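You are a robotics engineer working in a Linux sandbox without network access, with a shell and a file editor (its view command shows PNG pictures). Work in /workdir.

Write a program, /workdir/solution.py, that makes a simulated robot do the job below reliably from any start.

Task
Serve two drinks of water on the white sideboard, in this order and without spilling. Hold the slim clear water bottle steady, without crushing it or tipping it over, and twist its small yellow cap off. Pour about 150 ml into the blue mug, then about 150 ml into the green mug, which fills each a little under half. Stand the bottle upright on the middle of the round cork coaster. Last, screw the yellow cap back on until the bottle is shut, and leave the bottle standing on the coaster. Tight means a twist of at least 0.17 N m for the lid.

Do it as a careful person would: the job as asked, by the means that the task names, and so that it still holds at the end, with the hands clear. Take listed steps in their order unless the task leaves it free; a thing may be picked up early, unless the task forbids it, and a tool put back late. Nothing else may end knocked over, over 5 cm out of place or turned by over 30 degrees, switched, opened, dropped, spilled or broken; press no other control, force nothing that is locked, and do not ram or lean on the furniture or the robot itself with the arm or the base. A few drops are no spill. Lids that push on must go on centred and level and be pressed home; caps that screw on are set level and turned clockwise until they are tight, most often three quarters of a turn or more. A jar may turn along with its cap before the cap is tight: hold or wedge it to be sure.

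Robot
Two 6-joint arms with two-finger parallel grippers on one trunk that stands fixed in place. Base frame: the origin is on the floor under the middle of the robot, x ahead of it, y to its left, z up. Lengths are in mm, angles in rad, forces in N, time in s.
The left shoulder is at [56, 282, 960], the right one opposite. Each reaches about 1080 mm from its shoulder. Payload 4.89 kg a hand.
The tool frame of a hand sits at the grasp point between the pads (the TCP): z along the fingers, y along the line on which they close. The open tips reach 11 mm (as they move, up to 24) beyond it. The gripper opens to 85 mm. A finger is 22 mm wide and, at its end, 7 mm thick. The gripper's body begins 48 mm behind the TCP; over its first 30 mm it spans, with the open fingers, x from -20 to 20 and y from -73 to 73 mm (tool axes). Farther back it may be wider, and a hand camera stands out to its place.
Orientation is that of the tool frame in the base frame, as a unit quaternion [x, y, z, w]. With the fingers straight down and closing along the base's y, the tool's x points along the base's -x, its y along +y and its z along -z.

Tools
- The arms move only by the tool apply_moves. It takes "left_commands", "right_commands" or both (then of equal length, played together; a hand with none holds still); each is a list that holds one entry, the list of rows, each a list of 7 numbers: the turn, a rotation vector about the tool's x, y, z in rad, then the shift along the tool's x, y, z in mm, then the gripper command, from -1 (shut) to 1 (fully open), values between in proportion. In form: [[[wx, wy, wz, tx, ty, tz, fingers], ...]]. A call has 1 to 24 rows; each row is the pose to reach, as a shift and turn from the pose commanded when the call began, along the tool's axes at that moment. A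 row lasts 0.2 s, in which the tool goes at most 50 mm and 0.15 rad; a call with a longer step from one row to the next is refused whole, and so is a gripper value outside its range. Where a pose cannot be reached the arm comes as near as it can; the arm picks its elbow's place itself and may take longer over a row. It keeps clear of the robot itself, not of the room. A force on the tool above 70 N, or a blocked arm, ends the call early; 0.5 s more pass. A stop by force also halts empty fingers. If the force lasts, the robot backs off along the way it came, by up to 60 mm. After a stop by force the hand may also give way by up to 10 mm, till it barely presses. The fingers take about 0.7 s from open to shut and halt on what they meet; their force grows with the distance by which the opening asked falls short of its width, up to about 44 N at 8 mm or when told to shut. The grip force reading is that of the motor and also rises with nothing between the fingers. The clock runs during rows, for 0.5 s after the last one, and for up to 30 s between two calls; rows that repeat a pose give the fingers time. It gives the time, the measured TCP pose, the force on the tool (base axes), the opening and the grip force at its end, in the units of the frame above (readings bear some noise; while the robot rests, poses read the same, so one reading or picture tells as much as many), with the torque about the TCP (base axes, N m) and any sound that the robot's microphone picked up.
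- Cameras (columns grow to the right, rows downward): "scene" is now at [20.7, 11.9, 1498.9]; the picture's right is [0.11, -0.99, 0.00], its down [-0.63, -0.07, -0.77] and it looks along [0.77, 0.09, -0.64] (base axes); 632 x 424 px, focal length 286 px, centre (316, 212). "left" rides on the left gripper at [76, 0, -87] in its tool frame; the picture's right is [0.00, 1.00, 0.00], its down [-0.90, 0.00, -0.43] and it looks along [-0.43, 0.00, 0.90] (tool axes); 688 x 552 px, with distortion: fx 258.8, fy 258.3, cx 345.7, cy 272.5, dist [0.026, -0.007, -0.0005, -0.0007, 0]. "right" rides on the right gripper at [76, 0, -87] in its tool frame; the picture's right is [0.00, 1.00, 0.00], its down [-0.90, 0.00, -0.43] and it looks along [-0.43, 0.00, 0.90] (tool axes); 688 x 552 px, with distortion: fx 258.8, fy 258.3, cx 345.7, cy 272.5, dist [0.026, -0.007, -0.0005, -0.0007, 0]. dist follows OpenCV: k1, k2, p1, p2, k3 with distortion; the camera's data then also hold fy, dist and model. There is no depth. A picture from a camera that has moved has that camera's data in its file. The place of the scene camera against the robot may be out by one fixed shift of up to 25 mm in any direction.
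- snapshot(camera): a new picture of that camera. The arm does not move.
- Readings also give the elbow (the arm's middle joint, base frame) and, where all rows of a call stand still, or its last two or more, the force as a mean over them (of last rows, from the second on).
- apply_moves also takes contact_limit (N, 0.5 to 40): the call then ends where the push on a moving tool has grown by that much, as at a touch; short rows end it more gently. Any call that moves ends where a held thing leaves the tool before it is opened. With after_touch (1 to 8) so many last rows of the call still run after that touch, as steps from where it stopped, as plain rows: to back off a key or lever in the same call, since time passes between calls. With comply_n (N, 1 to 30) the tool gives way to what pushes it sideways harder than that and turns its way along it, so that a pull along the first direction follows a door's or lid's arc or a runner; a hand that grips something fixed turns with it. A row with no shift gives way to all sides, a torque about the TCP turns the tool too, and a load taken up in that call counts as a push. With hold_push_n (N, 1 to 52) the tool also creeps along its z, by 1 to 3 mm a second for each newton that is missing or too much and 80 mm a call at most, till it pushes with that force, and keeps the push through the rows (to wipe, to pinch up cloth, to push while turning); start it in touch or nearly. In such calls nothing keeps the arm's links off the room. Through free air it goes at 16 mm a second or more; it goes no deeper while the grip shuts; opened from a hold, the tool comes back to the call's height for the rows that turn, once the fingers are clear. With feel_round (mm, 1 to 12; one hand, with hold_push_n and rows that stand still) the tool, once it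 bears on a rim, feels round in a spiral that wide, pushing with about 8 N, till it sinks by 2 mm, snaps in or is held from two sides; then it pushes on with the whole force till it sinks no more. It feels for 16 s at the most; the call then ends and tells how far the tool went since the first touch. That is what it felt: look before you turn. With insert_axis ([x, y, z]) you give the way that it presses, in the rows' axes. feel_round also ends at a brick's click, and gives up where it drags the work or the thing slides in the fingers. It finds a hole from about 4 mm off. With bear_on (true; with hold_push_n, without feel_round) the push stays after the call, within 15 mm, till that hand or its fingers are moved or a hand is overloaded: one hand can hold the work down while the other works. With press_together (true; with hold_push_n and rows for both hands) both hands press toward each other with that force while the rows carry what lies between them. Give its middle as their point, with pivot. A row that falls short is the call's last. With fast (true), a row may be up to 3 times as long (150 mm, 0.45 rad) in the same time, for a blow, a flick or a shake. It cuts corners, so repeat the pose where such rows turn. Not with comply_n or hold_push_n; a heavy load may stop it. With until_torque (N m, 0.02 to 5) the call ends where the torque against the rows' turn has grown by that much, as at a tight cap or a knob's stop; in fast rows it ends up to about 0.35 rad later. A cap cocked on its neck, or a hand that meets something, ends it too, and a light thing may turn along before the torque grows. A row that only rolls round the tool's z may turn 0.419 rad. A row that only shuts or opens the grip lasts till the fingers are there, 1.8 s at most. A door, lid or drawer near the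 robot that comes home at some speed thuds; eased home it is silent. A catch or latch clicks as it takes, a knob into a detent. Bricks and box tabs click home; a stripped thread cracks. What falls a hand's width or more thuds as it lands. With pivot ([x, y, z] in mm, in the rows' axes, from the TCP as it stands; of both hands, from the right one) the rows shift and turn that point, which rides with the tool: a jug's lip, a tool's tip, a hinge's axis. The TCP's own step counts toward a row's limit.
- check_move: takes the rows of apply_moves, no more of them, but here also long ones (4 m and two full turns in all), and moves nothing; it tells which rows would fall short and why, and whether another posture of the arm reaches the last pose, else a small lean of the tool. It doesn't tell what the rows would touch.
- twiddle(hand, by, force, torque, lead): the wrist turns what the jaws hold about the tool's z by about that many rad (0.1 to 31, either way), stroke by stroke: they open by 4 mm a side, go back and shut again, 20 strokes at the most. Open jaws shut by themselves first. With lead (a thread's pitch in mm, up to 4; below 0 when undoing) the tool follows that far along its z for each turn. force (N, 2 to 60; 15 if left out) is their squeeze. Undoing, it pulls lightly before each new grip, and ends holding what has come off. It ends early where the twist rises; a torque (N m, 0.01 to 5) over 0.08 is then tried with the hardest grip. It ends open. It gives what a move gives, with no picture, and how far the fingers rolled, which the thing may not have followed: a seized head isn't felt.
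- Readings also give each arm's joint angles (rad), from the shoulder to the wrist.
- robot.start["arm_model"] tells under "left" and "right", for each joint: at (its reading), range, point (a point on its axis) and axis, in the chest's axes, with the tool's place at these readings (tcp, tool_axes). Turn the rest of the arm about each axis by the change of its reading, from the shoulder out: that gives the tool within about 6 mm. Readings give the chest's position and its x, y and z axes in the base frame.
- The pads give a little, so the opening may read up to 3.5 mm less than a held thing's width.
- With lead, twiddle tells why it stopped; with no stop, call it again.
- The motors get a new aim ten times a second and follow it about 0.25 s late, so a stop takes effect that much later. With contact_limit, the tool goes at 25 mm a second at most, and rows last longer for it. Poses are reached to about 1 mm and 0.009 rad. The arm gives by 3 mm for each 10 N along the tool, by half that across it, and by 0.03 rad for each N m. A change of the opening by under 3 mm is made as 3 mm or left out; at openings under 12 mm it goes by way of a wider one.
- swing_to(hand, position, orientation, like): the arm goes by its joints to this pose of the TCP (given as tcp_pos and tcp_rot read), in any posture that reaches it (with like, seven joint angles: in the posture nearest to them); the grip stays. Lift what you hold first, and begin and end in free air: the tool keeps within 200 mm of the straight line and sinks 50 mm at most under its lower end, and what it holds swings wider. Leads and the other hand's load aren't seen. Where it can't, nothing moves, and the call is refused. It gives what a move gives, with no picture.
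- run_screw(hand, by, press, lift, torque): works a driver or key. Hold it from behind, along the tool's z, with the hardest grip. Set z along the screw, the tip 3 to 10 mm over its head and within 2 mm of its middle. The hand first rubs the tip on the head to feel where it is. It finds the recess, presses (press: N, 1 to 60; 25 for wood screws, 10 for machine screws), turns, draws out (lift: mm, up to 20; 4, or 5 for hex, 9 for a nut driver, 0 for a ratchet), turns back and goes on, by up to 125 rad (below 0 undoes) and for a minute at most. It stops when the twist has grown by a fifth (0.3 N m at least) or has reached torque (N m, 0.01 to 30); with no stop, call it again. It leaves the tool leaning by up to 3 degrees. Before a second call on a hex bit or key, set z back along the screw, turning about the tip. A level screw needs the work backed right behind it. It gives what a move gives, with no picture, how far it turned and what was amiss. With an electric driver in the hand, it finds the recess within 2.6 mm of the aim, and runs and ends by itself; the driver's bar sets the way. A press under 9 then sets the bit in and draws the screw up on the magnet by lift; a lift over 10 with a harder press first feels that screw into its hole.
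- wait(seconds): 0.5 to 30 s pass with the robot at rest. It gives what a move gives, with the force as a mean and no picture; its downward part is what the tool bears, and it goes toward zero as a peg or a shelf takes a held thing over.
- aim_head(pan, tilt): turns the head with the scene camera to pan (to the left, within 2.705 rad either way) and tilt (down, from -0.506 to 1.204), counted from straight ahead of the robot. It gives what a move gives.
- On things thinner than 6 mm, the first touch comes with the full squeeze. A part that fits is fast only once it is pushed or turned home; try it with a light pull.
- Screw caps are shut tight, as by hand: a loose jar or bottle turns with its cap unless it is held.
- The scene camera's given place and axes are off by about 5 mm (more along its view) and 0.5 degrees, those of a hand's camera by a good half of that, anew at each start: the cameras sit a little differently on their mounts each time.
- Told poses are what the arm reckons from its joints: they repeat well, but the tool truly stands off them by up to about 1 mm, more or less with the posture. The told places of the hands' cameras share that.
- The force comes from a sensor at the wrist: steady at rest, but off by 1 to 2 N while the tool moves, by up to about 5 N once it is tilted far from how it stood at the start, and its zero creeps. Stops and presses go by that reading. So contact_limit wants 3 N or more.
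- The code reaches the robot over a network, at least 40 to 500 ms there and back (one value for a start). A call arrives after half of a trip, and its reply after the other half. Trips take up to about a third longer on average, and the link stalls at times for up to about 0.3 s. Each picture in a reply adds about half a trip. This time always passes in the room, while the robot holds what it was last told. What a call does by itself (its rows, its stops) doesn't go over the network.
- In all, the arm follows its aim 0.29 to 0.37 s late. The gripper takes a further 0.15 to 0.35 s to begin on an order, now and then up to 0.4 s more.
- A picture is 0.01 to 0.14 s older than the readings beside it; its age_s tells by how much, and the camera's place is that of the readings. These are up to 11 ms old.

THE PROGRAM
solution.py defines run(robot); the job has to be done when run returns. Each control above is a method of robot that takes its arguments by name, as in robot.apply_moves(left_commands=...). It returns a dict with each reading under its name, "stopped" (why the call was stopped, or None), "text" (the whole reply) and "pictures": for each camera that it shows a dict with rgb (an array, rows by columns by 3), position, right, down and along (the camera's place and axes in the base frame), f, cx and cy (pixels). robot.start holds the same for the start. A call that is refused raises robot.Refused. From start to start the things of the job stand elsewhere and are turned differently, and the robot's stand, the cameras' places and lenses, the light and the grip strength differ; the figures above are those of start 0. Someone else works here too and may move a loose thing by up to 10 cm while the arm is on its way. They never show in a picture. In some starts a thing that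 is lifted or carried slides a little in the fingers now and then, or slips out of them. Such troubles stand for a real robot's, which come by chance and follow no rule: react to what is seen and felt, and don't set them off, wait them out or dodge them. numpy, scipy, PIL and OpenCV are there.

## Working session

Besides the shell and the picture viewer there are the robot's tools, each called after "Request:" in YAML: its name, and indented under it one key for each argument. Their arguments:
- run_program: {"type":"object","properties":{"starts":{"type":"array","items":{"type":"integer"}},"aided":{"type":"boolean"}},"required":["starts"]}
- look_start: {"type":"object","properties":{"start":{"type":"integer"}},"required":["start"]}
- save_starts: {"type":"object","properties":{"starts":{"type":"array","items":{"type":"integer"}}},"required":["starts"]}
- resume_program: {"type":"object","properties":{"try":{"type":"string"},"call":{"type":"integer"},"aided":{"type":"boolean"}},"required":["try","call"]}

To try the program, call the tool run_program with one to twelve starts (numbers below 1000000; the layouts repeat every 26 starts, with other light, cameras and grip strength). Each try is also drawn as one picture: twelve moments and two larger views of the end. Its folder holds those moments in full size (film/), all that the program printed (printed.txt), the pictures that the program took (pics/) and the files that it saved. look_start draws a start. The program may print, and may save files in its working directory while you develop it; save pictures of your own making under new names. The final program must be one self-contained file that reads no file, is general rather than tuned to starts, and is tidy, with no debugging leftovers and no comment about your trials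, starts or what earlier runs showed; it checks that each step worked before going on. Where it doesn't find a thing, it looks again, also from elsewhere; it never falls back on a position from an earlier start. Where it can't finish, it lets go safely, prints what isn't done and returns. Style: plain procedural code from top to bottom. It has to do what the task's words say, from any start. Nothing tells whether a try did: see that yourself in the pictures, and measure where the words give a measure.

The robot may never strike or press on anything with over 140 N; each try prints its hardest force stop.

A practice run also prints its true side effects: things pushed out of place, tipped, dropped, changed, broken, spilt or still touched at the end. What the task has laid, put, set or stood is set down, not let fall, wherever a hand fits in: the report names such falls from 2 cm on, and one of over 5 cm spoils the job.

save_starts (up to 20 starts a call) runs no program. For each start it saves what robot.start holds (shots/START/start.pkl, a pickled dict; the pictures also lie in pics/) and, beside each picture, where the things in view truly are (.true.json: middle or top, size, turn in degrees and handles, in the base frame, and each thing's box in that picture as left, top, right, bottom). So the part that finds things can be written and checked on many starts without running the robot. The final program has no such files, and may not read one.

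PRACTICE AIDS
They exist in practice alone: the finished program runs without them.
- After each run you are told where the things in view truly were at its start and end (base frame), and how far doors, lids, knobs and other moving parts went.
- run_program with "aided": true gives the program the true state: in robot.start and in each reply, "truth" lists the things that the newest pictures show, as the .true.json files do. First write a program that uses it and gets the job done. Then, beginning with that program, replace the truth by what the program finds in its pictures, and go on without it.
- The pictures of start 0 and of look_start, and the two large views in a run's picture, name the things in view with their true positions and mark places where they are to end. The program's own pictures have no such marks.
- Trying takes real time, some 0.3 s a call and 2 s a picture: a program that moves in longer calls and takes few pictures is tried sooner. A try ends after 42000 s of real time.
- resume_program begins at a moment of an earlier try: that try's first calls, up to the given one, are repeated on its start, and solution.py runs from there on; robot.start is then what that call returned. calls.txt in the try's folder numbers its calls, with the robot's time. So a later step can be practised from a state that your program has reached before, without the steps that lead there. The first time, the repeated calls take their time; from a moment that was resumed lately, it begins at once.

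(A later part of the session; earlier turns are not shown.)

Request:
run_program:
  starts: [90,103,109,111,113,79,58,69]
  aided: true

```text
start 90: the program ran to its end; ended at 201 s after 90 calls; force stops 0; side effects: water tipped; water is still touched; picture: runs/019_start90/film.png
truly, at the start (base frame, mm): still water bottle middle [930.0, 0.0, 934.0], turned 83.0 degrees; mug middle [798.0, -79.0, 875.0], turned 177.0 degrees; mug middle [766.0, -243.0, 875.0], turned 33.0 degrees; coaster middle [643.0, -565.0, 831.0], turned 141.0 degrees
truly, at the end (base frame, mm): still water bottle middle [870.0, -1.0, 965.0], turned 111.0 degrees; mug middle [798.0, -79.0, 875.0], turned 177.0 degrees; mug middle [766.0, -243.0, 875.0], turned 33.0 degrees; coaster middle [643.0, -565.0, 831.0], turned 141.0 degrees; spray bottle trigger middle [917.0, -149.0, 1053.0], turned to -0.0 degrees (shut 0.0, open 20.0); spray bottle middle [913.0, -186.0, 963.0], turned -96.0 degrees; lid middle [628.0, -174.0, 834.0], turned -92.0 degrees; lid middle [898.0, -415.0, 935.0], turned -91.0 degrees; tea tin middle [898.0, -415.0, 884.0], turned -91.0 degrees
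truly, parts that move: spray bottle trigger turns from 0 (shut) to 20 (open) degrees: -0 at the start, -0 to -0 on the way, -0 at the end; top sideboard drawer slides from 0 (shut) to 338 (open) mm: 0 at the start, 0 to 0 on the way, 0 at the end; left sideboard door turns from 0 (shut) to 108 (open) degrees: 0 at the start, 0 to 0 on the way, 0 at the end
at 90 ['pour'] FAIL TypeError("find_rim() missing 1 required positional argument: 'least'") ['attempt', 'attempt', '_s', 'pour', 'aim_at_mug']

start 103: the program ran to its end; ended at 194 s after 110 calls; force stops 0; side effects: water/cap is still touched; picture: runs/019_start103/film.png
truly, at the start (base frame, mm): still water bottle middle [967.0, 196.0, 923.0], turned -160.0 degrees; mug middle [698.0, -29.0, 864.0], turned 8.0 degrees; mug middle [843.0, -323.0, 864.0], turned 72.0 degrees; coaster middle [689.0, -356.0, 820.0], turned 140.0 degrees
truly, at the end (base frame, mm): still water bottle middle [796.0, -175.0, 923.0], turned -147.0 degrees; mug middle [698.0, -29.0, 864.0], turned 8.0 degrees; mug middle [843.0, -323.0, 864.0], turned 72.0 degrees; coaster middle [689.0, -356.0, 820.0], turned 140.0 degrees; lid middle [696.0, 126.0, 889.0], turned 57.0 degrees; spray bottle middle [969.0, -82.0, 952.0], turned -95.0 degrees; lid middle [955.0, -333.0, 924.0], turned -90.0 degrees; spray bottle trigger middle [972.0, -45.0, 1042.0], turned to -0.0 degrees (shut 0.0, open 20.0); tea tin middle [955.0, -333.0, 873.0], turned -90.0 degrees; top sideboard drawer middle [749.0, -443.0, 642.0], slid to 0.0 (shut 0.0, open 338.0); teapot middle [894.0, -548.0, 876.0], turned -95.0 degrees; teapot lid middle [894.0, -552.0, 946.0], turned -95.0 degrees
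truly, parts that move: spray bottle trigger turns from 0 (shut) to 20 (open) degrees: -0 at the start, -0 to -0 on the way, -0 at the end; top sideboard drawer slides from 0 (shut) to 338 (open) mm: 0 at the start, 0 to 0 on the way, 0 at the end
at 77 ['put_cap_down', 'hop', 'travel'] Trouble: the right hand fell short
at 78 ['put_cap_down', 'hop', 'travel'] Trouble: the right hand fell short
at 82 ['rest', 'hop', 'travel'] Trouble: the left hand fell short
at 85 ['rest', 'hop', 'travel'] Trouble: the left hand fell short
at 86 ['put_cap_down', 'hop', 'travel'] Trouble: the right hand fell short
at 89 ['rest', 'hop', 'travel'] Trouble: the left hand fell short
at 92 ['rest', 'hop', 'travel'] Trouble: the left hand fell short
at 93 ['put_cap_down', 'hop', 'travel'] Trouble: the right hand fell short
at 96 ['rest', 'hop', 'travel'] Trouble: the left hand fell short
at 99 ['rest', 'hop', 'travel'] Trouble: the left hand fell short
at 100 ['put_cap_down', 'hop', 'travel'] Trouble: the right hand fell short
at 103 ['rest', 'hop', 'travel'] Trouble: the left hand fell short
at 106 ['rest', 'hop', 'travel'] Trouble: the left hand fell short
at 107 ['put_cap_down', 'hop', 'travel'] Trouble: the right hand fell short
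at 110 ['rest', 'hop', 'travel'] Trouble: the left hand fell short
Not done: fill the blue mug, fill the green mug, stand the bottle on the coaster, screw the cap on, leave the bottle on the coaster

start 109: the program ran to its end; ended at 291 s after 157 calls; force stops 0; side effects: water/cap is still touched; picture: runs/019_start109/film.png
truly, at the start (base frame, mm): still water bottle middle [843.0, 288.0, 933.0], turned 62.0 degrees; mug middle [724.0, 3.0, 874.0], turned 111.0 degrees; mug middle [867.0, 89.0, 874.0], turned 55.0 degrees; coaster middle [766.0, -316.0, 829.0], turned -15.0 degrees
truly, at the end (base frame, mm): still water bottle middle [748.0, -146.0, 933.0], turned 81.0 degrees; mug middle [724.0, 3.0, 874.0], turned 111.0 degrees; mug middle [867.0, 89.0, 874.0], turned 55.0 degrees; coaster middle [766.0, -316.0, 829.0], turned -15.0 degrees; lid middle [701.0, 148.0, 892.0], turned -87.0 degrees; spray bottle middle [999.0, 3.0, 961.0], turned -89.0 degrees; spray bottle trigger middle [998.0, 39.0, 1051.0], turned to -0.0 degrees (shut 0.0, open 20.0); lid middle [1053.0, -176.0, 933.0], turned -84.0 degrees; tea tin middle [1053.0, -176.0, 883.0], turned -84.0 degrees; sugar bowl lid middle [875.0, -490.0, 863.0], turned 1.0 degrees; sugar bowl middle [875.0, -490.0, 859.0], turned 1.0 degrees; top sideboard drawer middle [824.0, -382.0, 651.0], slid to 0.0 (shut 0.0, open 338.0); teapot lid middle [1019.0, -401.0, 955.0], turned -89.0 degrees; teapot middle [1019.0, -397.0, 886.0], turned -89.0 degrees
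truly, parts that move: spray bottle trigger turns from 0 (shut) to 20 (open) degrees: -0 at the start, -0 to -0 on the way, -0 at the end; top sideboard drawer slides from 0 (shut) to 338 (open) mm: 0 at the start, 0 to 0 on the way, 0 at the end
at 48 ['open_bottle', 'take_bottle'] Trouble: the bottle slid down while it was weighed
at 124 ['put_cap_down', 'hop', 'travel'] Trouble: the right hand fell short
at 125 ['put_cap_down', 'hop', 'travel'] Trouble: the right hand fell short
at 129 ['rest', 'hop', 'travel'] Trouble: the left hand fell short
at 132 ['rest', 'hop', 'travel'] Trouble: the left hand fell short
at 133 ['put_cap_down', 'hop', 'travel'] Trouble: the right hand fell short
at 136 ['rest', 'hop', 'travel'] Trouble: the left hand fell short
at 139 ['rest', 'hop', 'travel'] Trouble: the left hand fell short
at 140 ['put_cap_down', 'hop', 'travel'] Trouble: the right hand fell short
at 143 ['rest', 'hop', 'travel'] Trouble: the left hand fell short
at 146 ['rest', 'hop', 'travel'] Trouble: the left hand fell short
at 147 ['put_cap_down', 'hop', 'travel'] Trouble: the right hand fell short
at 150 ['rest', 'hop', 'travel'] Trouble: the left hand fell short
at 153 ['rest', 'hop', 'travel'] Trouble: the left hand fell short
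at 154 ['put_cap_down', 'hop', 'travel'] Trouble: the right hand fell short
at 157 ['rest', 'hop', 'travel'] Trouble: the left hand fell short
Not done: fill the blue mug, fill the green mug, stand the bottle on the coaster, screw the cap on, leave the bottle on the coaster

start 111: the program ran to its end; ended at 178 s after 89 calls; force stops 0; side effects: water tipped; water is still touched; picture: runs/019_start111/film.png
truly, at the start (base frame, mm): still water bottle middle [867.0, 362.0, 917.0], turned -63.0 degrees; mug middle [993.0, 221.0, 858.0], turned 72.0 degrees; mug middle [753.0, 162.0, 858.0], turned 21.0 degrees; coaster middle [816.0, -171.0, 814.0], turned 42.0 degrees; lid middle [867.0, 362.0, 1021.0], turned -63.0 degrees
truly, at the end (base frame, mm): still water bottle middle [971.0, 299.0, 944.0], turned -37.0 degrees; mug middle [993.0, 221.0, 858.0], turned 72.0 degrees; mug middle [753.0, 162.0, 858.0], turned 21.0 degrees; coaster middle [816.0, -171.0, 814.0], turned 42.0 degrees; spray bottle trigger middle [991.0, 76.0, 1036.0], turned to -0.0 degrees (shut 0.0, open 20.0); spray bottle middle [994.0, 40.0, 946.0], turned -84.0 degrees; lid middle [1076.0, -133.0, 918.0], turned -79.0 degrees; lid middle [744.0, -307.0, 817.0], turned 82.0 degrees; tea tin middle [1076.0, -133.0, 867.0], turned -79.0 degrees
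truly, parts that move: spray bottle trigger turns from 0 (shut) to 20 (open) degrees: -0 at the start, -0 to -0 on the way, -0 at the end; top sideboard drawer slides from 0 (shut) to 338 (open) mm: 0 at the start, 0 to 0 on the way, 0 at the end
at 89 ['pour'] FAIL TypeError("find_rim() missing 1 required positional argument: 'least'") ['attempt', 'attempt', '_s', 'pour', 'aim_at_mug']

start 113: the program ran to its end; ended at 210 s after 89 calls; force stops 0; side effects: water tipped; water is still touched; picture: runs/019_start113/film.png
truly, at the start (base frame, mm): still water bottle middle [731.0, 211.0, 935.0], turned 161.0 degrees; mug middle [962.0, -19.0, 876.0], turned 5.0 degrees; mug middle [807.0, -91.0, 876.0], turned 9.0 degrees; coaster middle [656.0, -410.0, 832.0], turned -156.0 degrees; lid middle [731.0, 211.0, 1039.0], turned 161.0 degrees
truly, at the end (base frame, mm): still water bottle middle [986.0, 70.0, 961.0], turned 153.0 degrees; mug middle [962.0, -19.0, 876.0], turned 5.0 degrees; mug middle [807.0, -91.0, 876.0], turned 9.0 degrees; coaster middle [656.0, -410.0, 832.0], turned -156.0 degrees; spray bottle trigger middle [966.0, -115.0, 1054.0], turned to -0.0 degrees (shut 0.0, open 20.0); spray bottle middle [962.0, -151.0, 964.0], turned -96.0 degrees; lid middle [959.0, -262.0, 936.0], turned -91.0 degrees; tea tin middle [959.0, -262.0, 885.0], turned -91.0 degrees; lid middle [759.0, -238.0, 835.0], turned -51.0 degrees
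truly, parts that move: spray bottle trigger turns from 0 (shut) to 20 (open) degrees: -0 at the start, -0 to -0 on the way, -0 at the end; top sideboard drawer slides from 0 (shut) to 338 (open) mm: 0 at the start, 0 to 0 on the way, 0 at the end
at 89 ['pour'] FAIL TypeError("find_rim() missing 1 required positional argument: 'least'") ['attempt', 'attempt', '_s', 'pour', 'aim_at_mug']

start 79: the program ran to its end; ended at 204 s after 95 calls; force stops 0; side effects: water tipped; water is still touched; picture: runs/019_start79/film.png
truly, at the start (base frame, mm): still water bottle middle [603.0, 347.0, 929.0], turned 160.0 degrees; mug middle [639.0, 191.0, 870.0], turned 35.0 degrees; mug middle [818.0, 80.0, 870.0], turned -125.0 degrees; coaster middle [685.0, -148.0, 826.0], turned -13.0 degrees; lid middle [603.0, 347.0, 1033.0], turned 160.0 degrees
truly, at the end (base frame, mm): still water bottle middle [586.0, 93.0, 959.0], turned 130.0 degrees; mug middle [639.0, 191.0, 870.0], turned 35.0 degrees; mug middle [818.0, 80.0, 870.0], turned -125.0 degrees; coaster middle [685.0, -148.0, 826.0], turned -13.0 degrees; spray bottle middle [935.0, 57.0, 958.0], turned -83.0 degrees; lid middle [774.0, -250.0, 829.0], turned -65.0 degrees; lid middle [962.0, -92.0, 930.0], turned -78.0 degrees; tea tin middle [962.0, -92.0, 879.0], turned -78.0 degrees
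truly, parts that move: spray bottle trigger turns from 0 (shut) to 20 (open) degrees: -0 at the start, -0 to -0 on the way, -0 at the end; top sideboard drawer slides from 0 (shut) to 338 (open) mm: 0 at the start, 0 to 0 on the way, 0 at the end
at 95 ['pour'] FAIL TypeError("find_rim() missing 1 required positional argument: 'least'") ['attempt', 'attempt', '_s', 'pour', 'aim_at_mug']

start 58: the program ran to its end; ended at 181 s after 94 calls; force stops 0; side effects: water tipped; water is still touched; picture: runs/019_start58/film.png
truly, at the start (base frame, mm): still water bottle middle [966.0, 192.0, 932.0], turned 92.0 degrees; mug middle [1045.0, 42.0, 873.0], turned -31.0 degrees; mug middle [768.0, -333.0, 873.0], turned -11.0 degrees; coaster middle [891.0, -117.0, 828.0], turned 82.0 degrees
truly, at the end (base frame, mm): still water bottle middle [1048.0, 145.0, 961.0], turned 99.0 degrees; mug middle [1045.0, 42.0, 873.0], turned -31.0 degrees; mug middle [768.0, -333.0, 873.0], turned -11.0 degrees; coaster middle [891.0, -117.0, 828.0], turned 82.0 degrees; spray bottle trigger middle [986.0, -103.0, 1050.0], turned to -0.0 degrees (shut 0.0, open 20.0); spray bottle middle [983.0, -140.0, 960.0], turned -95.0 degrees; lid middle [982.0, -272.0, 932.0], turned -90.0 degrees; tea tin middle [982.0, -272.0, 882.0], turned -90.0 degrees
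truly, parts that move: spray bottle trigger turns from 0 (shut) to 20 (open) degrees: -0 at the start, -0 to -0 on the way, -0 at the end; top sideboard drawer slides from 0 (shut) to 338 (open) mm: 0 at the start, 0 to 0 on the way, 0 at the end
at 94 ['pour'] FAIL TypeError("find_rim() missing 1 required positional argument: 'least'") ['attempt', 'attempt', '_s', 'pour', 'aim_at_mug']

start 69: the program ran to its end; ended at 179 s after 90 calls; force stops 0; side effects: water tipped; water is still touched; picture: runs/019_start69/film.png
truly, at the start (base frame, mm): still water bottle middle [685.0, 441.0, 930.0], turned -127.0 degrees; mug middle [803.0, 301.0, 871.0], turned -168.0 degrees; mug middle [790.0, 140.0, 871.0], turned -131.0 degrees; coaster middle [868.0, -11.0, 826.0], turned 13.0 degrees; lid middle [685.0, 441.0, 1033.0], turned -127.0 degrees
truly, at the end (base frame, mm): still water bottle middle [836.0, 400.0, 957.0], turned -152.0 degrees; mug middle [803.0, 301.0, 871.0], turned -168.0 degrees; mug middle [790.0, 140.0, 871.0], turned -131.0 degrees; coaster middle [868.0, -11.0, 826.0], turned 13.0 degrees; spray bottle middle [966.0, 137.0, 958.0], turned -84.0 degrees; lid middle [990.0, 14.0, 930.0], turned -79.0 degrees; tea tin middle [990.0, 14.0, 880.0], turned -79.0 degrees
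truly, parts that move: spray bottle trigger turns from 0 (shut) to 20 (open) degrees: -0 at the start, -0 to -0 on the way, -0 at the end; top sideboard drawer slides from 0 (shut) to 338 (open) mm: 0 at the start, 0 to 0 on the way, 0 at the end
at 90 ['pour'] FAIL TypeError("find_rim() missing 1 required positional argument: 'least'") ['attempt', 'attempt', '_s', 'pour', 'aim_at_mug']
```

```bash
cd /workdir && wc -l src/*.py && cat src/a_head.py src/b_geom.py src/c_vision.py
```

```text
  107 src/a_head.py
   47 src/b_geom.py
  243 src/c_vision.py
  209 src/d_plan.py
  146 src/e_move.py
   84 src/f_look.py
  166 src/g_bottle.py
   71 src/h_pour.py
  201 src/i_cap.py
   70 src/j_main.py
 1344 total
"""Serve two drinks of water from a screw-cap bottle.

One hand holds the bottle from the side and pours, the other works the cap from above.
Lengths are in mm, angles in rad, forces in N and volumes in ml, in the base frame.
"""
import itertools
import re

import cv2
import numpy as np
from scipy.ndimage import map_coordinates
from scipy.optimize import least_squares
from scipy.spatial.transform import Rotation, Slerp

UP = np.array([0.0, 0.0, 1.0])
SIDE = {"left": 1.0, "right": -1.0}
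OTHER = {"left": "right", "right": "left"}

DRINK = 150.0
POUR_RATE = 36.0
AIM_TILT = 0.8
TIGHT = 0.27

# The things of the job.
MUGS = ("blue mug", "green mug")
MUG_RADIUS, MUG_HEIGHT = 39.0, 95.0
COASTER_HEIGHT = 6.0
CAP_SEAT = 203.3
LIP_HEIGHT, LIP_RADIUS = 213.0, 10.9
BOTTLE_INSIDE = ((2, 4, 12, 128, 140, 188, LIP_HEIGHT), (1, 26, 31.4, 31.4, 29, LIP_RADIUS, LIP_RADIUS))
BOTTLE_WIDTH, BOTTLE_GRAMS = 64.0, 25.0
GRIP_HEIGHT = 112.0
STANDOFF = 70.0

# The room that each thing takes up, as cylinders: shift toward the handle, radius, height.
BULK = {
    "blue mug": [(0, 39, 95), (48, 12, 88), (66, 12, 84)],
    "green mug": [(0, 39, 95), (48, 12, 88), (66, 12, 84)],
    "coaster": [(0, 50, 6)],
    "cap": [(0, 16, 13)],
}

# The coloured part of each thing: its colour, then the heights and the radii of its lower edge,
# of the two ends of its straight side and of its upper edge.
LOOKS = {
    "blue mug": ("blue", (3.0, 22.0, 68.0, 97.0), (35.4, 35.8, 37.2, 39.0)),
    "green mug": ("green", (3.0, 22.0, 68.0, 97.0), (35.4, 35.8, 37.2, 39.0)),
    "coaster": ("cork", (1.0, 3.0, 5.0, 6.0), (49.3, 49.3, 49.3, 49.3)),
    "shut bottle": ("yellow", (197.6, 205.0, 211.0, 216.2), (15.0, 15.7, 15.7, 14.7)),
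    "open bottle": ("yellow", (197.6, 198.5, 200.5, 201.9), (15.8, 15.8, 15.8, 15.5)),
    "cap": ("yellow", (0.3, 2.0, 8.0, 12.7), (15.7, 15.7, 15.7, 14.7)),
}

# Circles at which that colour ends: radius, height, and the side that it lies on (1: outside).
RIMS = {"blue mug": (37.3, MUG_HEIGHT, 1), "green mug": (37.3, MUG_HEIGHT, 1),
        "open bottle": (15.3, 198.5, -1)}

# Boxes in the frame of the sideboard's top (x toward the wall, y to the left, from its front left
# corner): middle x and y, half sizes along x and y, rounding, height.
BOARD_DEPTH = 450
BOARD = [225, -750, 225, 750, 0, 0]
WALL = [550, 0, 100, 2000, 0, 2000]
TEA_CORNER = [[345, -1030, 105, 465, 0, 150], [280, -1125, 170, 375, 0, 70],
              [265, -1185, 185, 315, 0, 290]]

# The spray bottle and the tin: colour, points that show it, and the last four figures of a box.
CLUTTER = [
    ("teal", [[-26, y, z] for y in range(-40, 41, 16) for z in (20, 45, 70)]
     + [[0, y, z] for y in (-10, 0, 10) for z in (205, 212, 219)], [12, 42, 22, 275]),
    ("pink", [[x, y, z] for x in (-34, 0, 34) for y in (-34, 0, 34) for z in (8, 60, 110)],
     [28, 28, 18, 118]),
]

# Straight edges of one half of the open gripper that its own camera sees (tool frame).
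GRIPPER_EDGES = np.array([
    [[-10.71, 42.59, -26.08], [-10.75, 42.59, 3.16]],
    [[10.83, 7.99, -49.31], [10.80, 14.95, -49.30]],
    [[11.04, -0.42, -51.60], [10.76, 6.06, -49.76]],
    [[17.33, 20.12, -60.53], [17.38, 29.70, -49.35]],
    [[17.70, 38.46, -57.24], [17.94, 31.61, -65.23]],
    [[-11.01, 59.41, -57.46], [-10.69, 60.77, -45.35]],
    [[12.64, 73.01, -44.14], [12.69, 71.65, -54.48]],
    [[9.70, 45.34, 8.76], [10.52, 50.10, 7.88]],
])

# The arms.
SHOULDER = {"left": np.array([60.0, 420.0, 960.0]), "right": np.array([60.0, -420.0, 960.0])}
UPPER_ARM, FOREARM, ARM_OFFSET, WRIST_LINK, HAND_LENGTH = 425.0, 392.0, 133.5, 100.0, 242.0

# Balls (x, y, z, radius) that cover a hand, in its tool frame, and the bottle, from its foot.
HAND_BALLS = np.array(
    [[0, side * y, z, radius] for side in (-1, 1) for y, z, radius in
     ((46, 2, 13), (50, -22, 15), (61, -47, 14), (46, -70, 16), (25, -60, 19))]
    + [[-36, y, z, 27] for y in (-14, 14) for z in (-88, -110)]
    + [[0, 0, z, 42] for z in (-98, -125, -155, -185, -215)]
    + [[0, 0, -242, 58], [76, 0, -97, 23]], float)
BOTTLE_BALLS = np.array(
    [[10, y, z, 10] for y, z in ((-23, 0), (23, 0), (0, -23), (0, 23))]
    + [[x, 0, 0, radius] for x, radius in
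       ((32, 33), (55, 33), (78, 33), (101, 33), (125, 33), (152, 25), (175, 17), (199, 17))], float)

# Places from which the left hand's camera overlooks the sideboard: position, yaw, lean.
# The right hand's are their mirror images.
LOOKOUTS = [([580, 270, 1240], -0.3, 0.45), ([730, 210, 1240], -0.1, 0.1),
            ([700, 430, 1240], -0.3, 0.25), ([560, 150, 1270], 0.0, 0.45)]
SAFE_HEIGHT = 370.0
HANDS_APART = 330.0


# ---------------------------------------------------------------- geometry

def heading(yaw):
    return np.stack([np.cos(yaw), np.sin(yaw), np.zeros_like(yaw, dtype=float)], -1)


def bearing(v):
    return np.arctan2(v[..., 1], v[..., 0])


def flat_distance(points, other):
    return np.linalg.norm((points - other)[..., :2], axis=-1)


def wrap(angle):
    return (angle + np.pi) % (2 * np.pi) - np.pi


def rotation(vector):
    return Rotation.from_rotvec(vector).as_matrix()


def turn_between(axes, other):
    """The turn from some axes to others, as a rotation vector in the first."""
    return Rotation.from_matrix(axes.T @ other).as_rotvec()


def level_hand(yaw):
    """Fingers level and pointing along yaw, with the camera on top."""
    ahead = heading(yaw)
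    return np.stack([UP + 0 * ahead, np.cross(ahead, UP), ahead], -1)


def down_hand(yaw, lean=0.0):
    """Fingers down and leaning along yaw, with the camera behind them."""
    return level_hand(yaw + np.pi) @ rotation([0.0, -np.pi / 2 - lean, 0.0])


def grid(*axes):
    return np.stack(np.meshgrid(*axes, indexing="ij"), -1).reshape(-1, len(axes)).astype(float)


def around(point, reach, step, heights=(0,)):
    span = np.arange(-reach, reach + 0.1, step)
    return point + grid(span, span, heights)


# ---------------------------------------------------------------- seeing

def project(view, points):
    local = (points - view["position"]) @ view["axes"]
    depth = np.maximum(local[..., 2], 1e-3)
    x, y = local[..., 0] / depth, local[..., 1] / depth
    k1, k2, p1, p2, k3 = view["dist"]
    x, y = np.clip(x, -3, 3), np.clip(y, -3, 3)
    r2 = np.minimum(x * x + y * y, 4.0)
    gain = 1 + k1 * r2 + k2 * r2 ** 2 + k3 * r2 ** 3
    u = x * gain + 2 * p1 * x * y + p2 * (r2 + 2 * x * x)
    v = y * gain + 2 * p2 * x * y + p1 * (r2 + 2 * y * y)
    return np.stack([view["cx"] + view["f"] * u, view["cy"] + view["fy"] * v], -1)


def in_frame(view, pixels):
    half = np.array(view["rgb"].shape[1::-1]) / 2
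    return (abs(pixels - half) < half - 5).all(-1)


def sample(image, pixels):
    return map_coordinates(image, [pixels[..., 1] - 0.5, pixels[..., 0] - 0.5], order=1)


def normals_of(lines):
    """Unit normals of polylines whose points run along the last axis but one."""
    along = np.gradient(lines, axis=-2)
    along /= np.linalg.norm(along, axis=-1, keepdims=True) + 1e-9
    return np.stack([along[..., 1], -along[..., 0]], -1)


def falling_edges(image, pixels, normals, reach):
    """The place and the size of the steepest fall of the image along each normal."""
    steps = np.arange(-reach - 1, reach + 1.01, 0.25)
    profile = sample(image, pixels[:, None] + steps[:, None] * normals[:, None])
    fall = profile[:, :-8] - profile[:, 8:]
    near = abs(np.arange(fall.shape[1]) - fall.argmax(1)[:, None]) < 10
    weight = np.clip(fall - 0.6 * fall.max(1)[:, None], 0, None) * near + 1e-9
    shift = (weight * steps[4:-4]).sum(1) / weight.sum(1)
    return pixels + normals * shift[:, None], fall.max(1)


def shifted(view, mount):
    """The view with its camera shifted and turned along the camera's own axes."""
    return dict(view, position=view["position"] + view["axes"] @ mount[:3],
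                axes=view["axes"] @ rotation(mount[3:] / 100))


def as_view(picture):
    """A picture with its camera's axes and its colours relative to the white of the room."""
    rgb = cv2.GaussianBlur(picture["rgb"].astype(np.float32), (0, 0), 0.8)
    grey = rgb.mean(2)
    low, high = np.percentile(grey, [60, 92])
    white = np.median(rgb[(grey >= low) & (grey <= high)], axis=0)
    axes = np.column_stack([picture["right"], picture["down"], picture["along"]])
    return dict(picture, rgb=rgb / white, axes=axes)


def fit_mount(view, position, axes):
    """How a hand's camera sits off its told place, from its view of the open fingers."""
    edges = np.concatenate([GRIPPER_EDGES, GRIPPER_EDGES[:, ::-1] * [1, -1, 1]])
    points = position + np.linspace(edges[:, 0], edges[:, 1], 7, axis=1) @ axes.T
    normals = normals_of(project(view, points)).reshape(-1, 2)
    points = points.reshape(-1, 3)
    dark = 1 - view["rgb"].mean(2)
    shifts = grid(np.arange(-7, 8), np.arange(-7, 8), np.arange(-12, 13))
    pixels = project(view, points - (shifts @ view["axes"].T)[:, None])
    contrast = sample(dark, pixels - 4 * normals) - sample(dark, pixels + 4 * normals)
    mount = np.r_[shifts[contrast.sum(1).argmax()], 0, 0, 0]
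    for reach in (7, 4, 3):
        seen, size = falling_edges(dark, project(shifted(view, mount), points), normals, reach)

        def misfit(m):
            off = ((project(shifted(view, m), points) - seen) * normals).sum(1)
            return np.r_[off[size > 0.15], 0.3 * m / [3, 3, 4, 0.4, 0.4, 0.4]]

        mount = least_squares(misfit, mount, loss="soft_l1", f_scale=0.3).x
    agreeing = (abs(misfit(mount)[:-6]) < 0.7).sum() / len(points)
    return mount if agreeing > 0.6 else None


def colour_maps(view, colour):
    """How much of a colour each pixel has, and the mask of the pixels that count as it."""
    if colour not in view:
        r, g, b = np.moveaxis(view["rgb"], 2, 0)
        if colour == "blue":
            amount, least, hue = b - (r + g) / 2, 0.25, b > 1.2 * g
        elif colour == "green":
            amount, least, hue = g - np.maximum(r, b), 0.15, g > 1.25 * b
        elif colour == "teal":
            amount, least, hue = np.minimum(g, b) - r, 0.2, (g < 1.25 * b) & (b < 1.25 * g)
        elif colour == "pink":
            amount, least, hue = r - g, 0.15, (b > 0.95 * g) & (g > 0.38 * r)
        else:
            amount, hue = np.minimum(r, 1.3 * g) - b, (g > 1.15 * b) & (g > 0.5 * r) & (r > 0.8 * g)
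            least = 0.45 if colour == "yellow" else 0.2
        amount = amount / (view["rgb"].max(2) + 0.1)
        view[colour] = amount, (hue & (amount > least)).astype(np.float32)
    return view[colour]


def outline(view, feet, name):
    """Pixels and outward normals round the coloured part of a thing standing at each foot."""
    _, heights, radii = LOOKS[name]
    low, wall, high = heights[0], np.linspace(*heights[1:3], 9), heights[3]
    to_camera = view["position"] - feet
    half = np.arccos(np.minimum(radii[0] / np.linalg.norm(to_camera[:, :2], axis=1), 0.9))[:, None]
    t = np.linspace(-0.8, 0.8, 14)
    far = (name not in MUGS) & (to_camera[:, 2:] > high)
    parts = [(t * half, low), (np.where(far, np.pi + t * (np.pi - half), -t * half), high),
             (half + 0 * wall, wall), (-half + 0 * wall, wall[::-1])]
    lines = []
    for angle, height in parts:
        radius = np.interp(height, heights, radii)[..., None]
        spokes = radius * heading(bearing(to_camera)[:, None] + angle)
        lines.append(project(view, feet[:, None] + spokes + np.multiply.outer(height, UP)))
    return np.concatenate(lines, 1), -np.concatenate([normals_of(line) for line in lines], 1)


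def outline_contrast(view, feet, name):
    """For each foot, how well the colour fills the outline and ends at it (1 at best)."""
    colour, heights, radii = LOOKS[name]
    mask = colour_maps(view, colour)[1]
    middles = feet + UP * np.mean(heights)
    likely = sample(cv2.dilate(mask, np.ones((41, 41))), project(view, middles)) > 0
    contrast = np.zeros(len(feet))
    if likely.any():
        pixels, normals = outline(view, feet[likely], name)
        scale = view["f"] / np.linalg.norm(middles[likely] - view["position"], axis=1)
        step = normals * scale[:, None, None] * radii[0] / 10
        inside = np.maximum(sample(mask, pixels - step), sample(mask, pixels - 2 * step))
        contrast[likely] = (inside - sample(mask, pixels + 2 * step + normals)).mean(1)
    return contrast


def fit_outline(views, foot, name, free_height):
    """Refine a foot by the colour's edges. Also gives the share of the outline that fits."""
    start = foot
    for reach in (8, 6, 4, 3):
        found = []
        for view in views:
            amount, mask = colour_maps(view, LOOKS[name][0])
            pixels, normals = (part[0] for part in outline(view, foot[None], name))
            wide = 1 + (reach > 4 and np.ptp(pixels[:, 0]) > 90)
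            seen, size = falling_edges(amount, pixels, normals, reach * wide)
            good = (size > 0.03) & (sample(mask, seen - 2.5 * normals) > 0.2) & in_frame(view, seen)
            found.append((view, seen, normals, good))

        def misfits(p):
            return [((outline(view, p[None], name)[0][0] - seen) * normals).sum(1)[good]
                    for view, seen, normals, good in found]

        free = np.array([1.0, 1.0, free_height])
        fit = least_squares(lambda d: np.concatenate(misfits(start + d * free) + [0.02 * d]),
                            foot - start, loss="soft_l1", f_scale=0.3)
        foot = start + fit.x * free
    return foot, max((abs(off) < 2.5).sum() / max(in_frame(view, seen).sum(), 28)
                     for off, (view, seen, _, _) in zip(misfits(foot), found))


def find(views, name, feet, free_height=False):
    """The foot of a thing, searched for among the given places, or None."""
    contrast = np.array([outline_contrast(view, feet, name) for view in views])
    best = contrast.sum(0).argmax()
    showing = [view for view, value in zip(views, contrast[:, best]) if value > 0.4]
    if not showing:
        return None
    foot, share = fit_outline(showing, feet[best], name, free_height)
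    return foot if share >= 0.55 else None


def rim_contrast(view, feet, name):
    """For each foot, how sharply the colour ends along the nearer part of the rim (1 at best)."""
    radius, height, side = RIMS[name]
    amount, mask = colour_maps(view, LOOKS[name][0])
    spokes = radius * heading(bearing(view["position"] - feet)[:, None] + np.linspace(-2, 2, 60))
    pixels = project(view, feet[:, None] + spokes + UP * height)
    step = 1.5 * side * normals_of(pixels)
    rise = sample(amount, pixels - step) - sample(amount, pixels + step)
    filled = sample(mask, project(view, feet[:, None] + spokes / 2 + UP * height))
    return ((np.tanh(rise / 0.2) - filled) * in_frame(view, pixels)).mean(1)


def find_rim(views, name, feet, least):
    """The foot of a thing from the thin coloured line round its top, or None."""
    contrast = sum(rim_contrast(view, feet, name) for view in views)
    best = contrast.argmax()
    if contrast[best] < least:
        return None
    return feet[(contrast > 0.9 * contrast[best]) & (flat_distance(feet, feet[best]) < 3)].mean(0)


def find_by_colour(views, colour, patches):
    """Which of several sets of points shows a colour best, and the share of it that does."""
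    shares = np.array([sample(colour_maps(view, colour)[1], project(view, patches)).mean(1)
                       for view in views])
    best = shares.sum(0).argmax()
    return best, shares[:, best].max()


def find_handle(views, name, foot):
    """The direction in which a mug's handle points."""
    ways = heading(np.arange(0, 2 * np.pi, 0.1))
    bow = np.linspace(-1.3, 1.3, 15)[:, None]
    points = foot + (44 + 28 * np.cos(bow)) * ways[:, None] + (53 + 27 * np.sin(bow)) * UP
    body = foot + (MUG_RADIUS + 2) * ways + np.array([0, MUG_HEIGHT])[:, None, None] * UP
    votes = np.zeros(len(ways))
    for view in views:
        evidence = colour_maps(view, LOOKS[name][0])[1] - 0.3
        hull = cv2.convexHull(project(view, body).reshape(-1, 2).astype(np.int32))
        votes += sample(cv2.fillConvexPoly(evidence, hull, 0), project(view, points)).mean(1)
    return ways[votes.argmax()]


def find_sideboard(views, height):
    """The front left corner and the axes of the sideboard's top, from its straight edges."""
    ahead, across, deep = np.arange(400, 1350, 5), np.arange(-500, 800, 5), BOARD_DEPTH // 5
    flat = grid(ahead, across, [height]).reshape(len(ahead), len(across), 3)
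    fits = []
    for yaw in np.arange(-0.3, 0.3, 0.008):
        axes = rotation(UP * yaw)
        tops = np.log([0.15 + sample(view["rgb"][..., 1], project(view, flat @ axes.T))
                       for view in views])
        long_edges = np.minimum(abs(np.gradient(tops, axis=1)), 0.05).mean((0, 2))
        pairs = long_edges[:-deep] + long_edges[deep:]
        front = pairs.argmax()
        ends = np.minimum(abs(np.gradient(tops[:, front:front + deep], axis=2)), 0.05).mean((0, 1))
        left = ((ends - np.roll(ends, 4)) * (across > 0)).argmax()
        fits.append((pairs[front], axes @ flat[front, left], axes))
    return max(fits, key=lambda fit: fit[0])[1:]


def find_clutter(views, corner, axes):
    """Boxes round the coloured things that stand along the wall."""
    places = grid(np.arange(BOARD_DEPTH / 2, BOARD_DEPTH - 20, 4), np.arange(-750, 0, 4), [0])
    boxes = []
    for colour, marks, size in CLUTTER:
        best, share = find_by_colour(views, colour, corner + (places[:, None] + marks) @ axes.T)
        if share > 0.25:
            boxes.append([*places[best, :2], *size])
    return boxes
```

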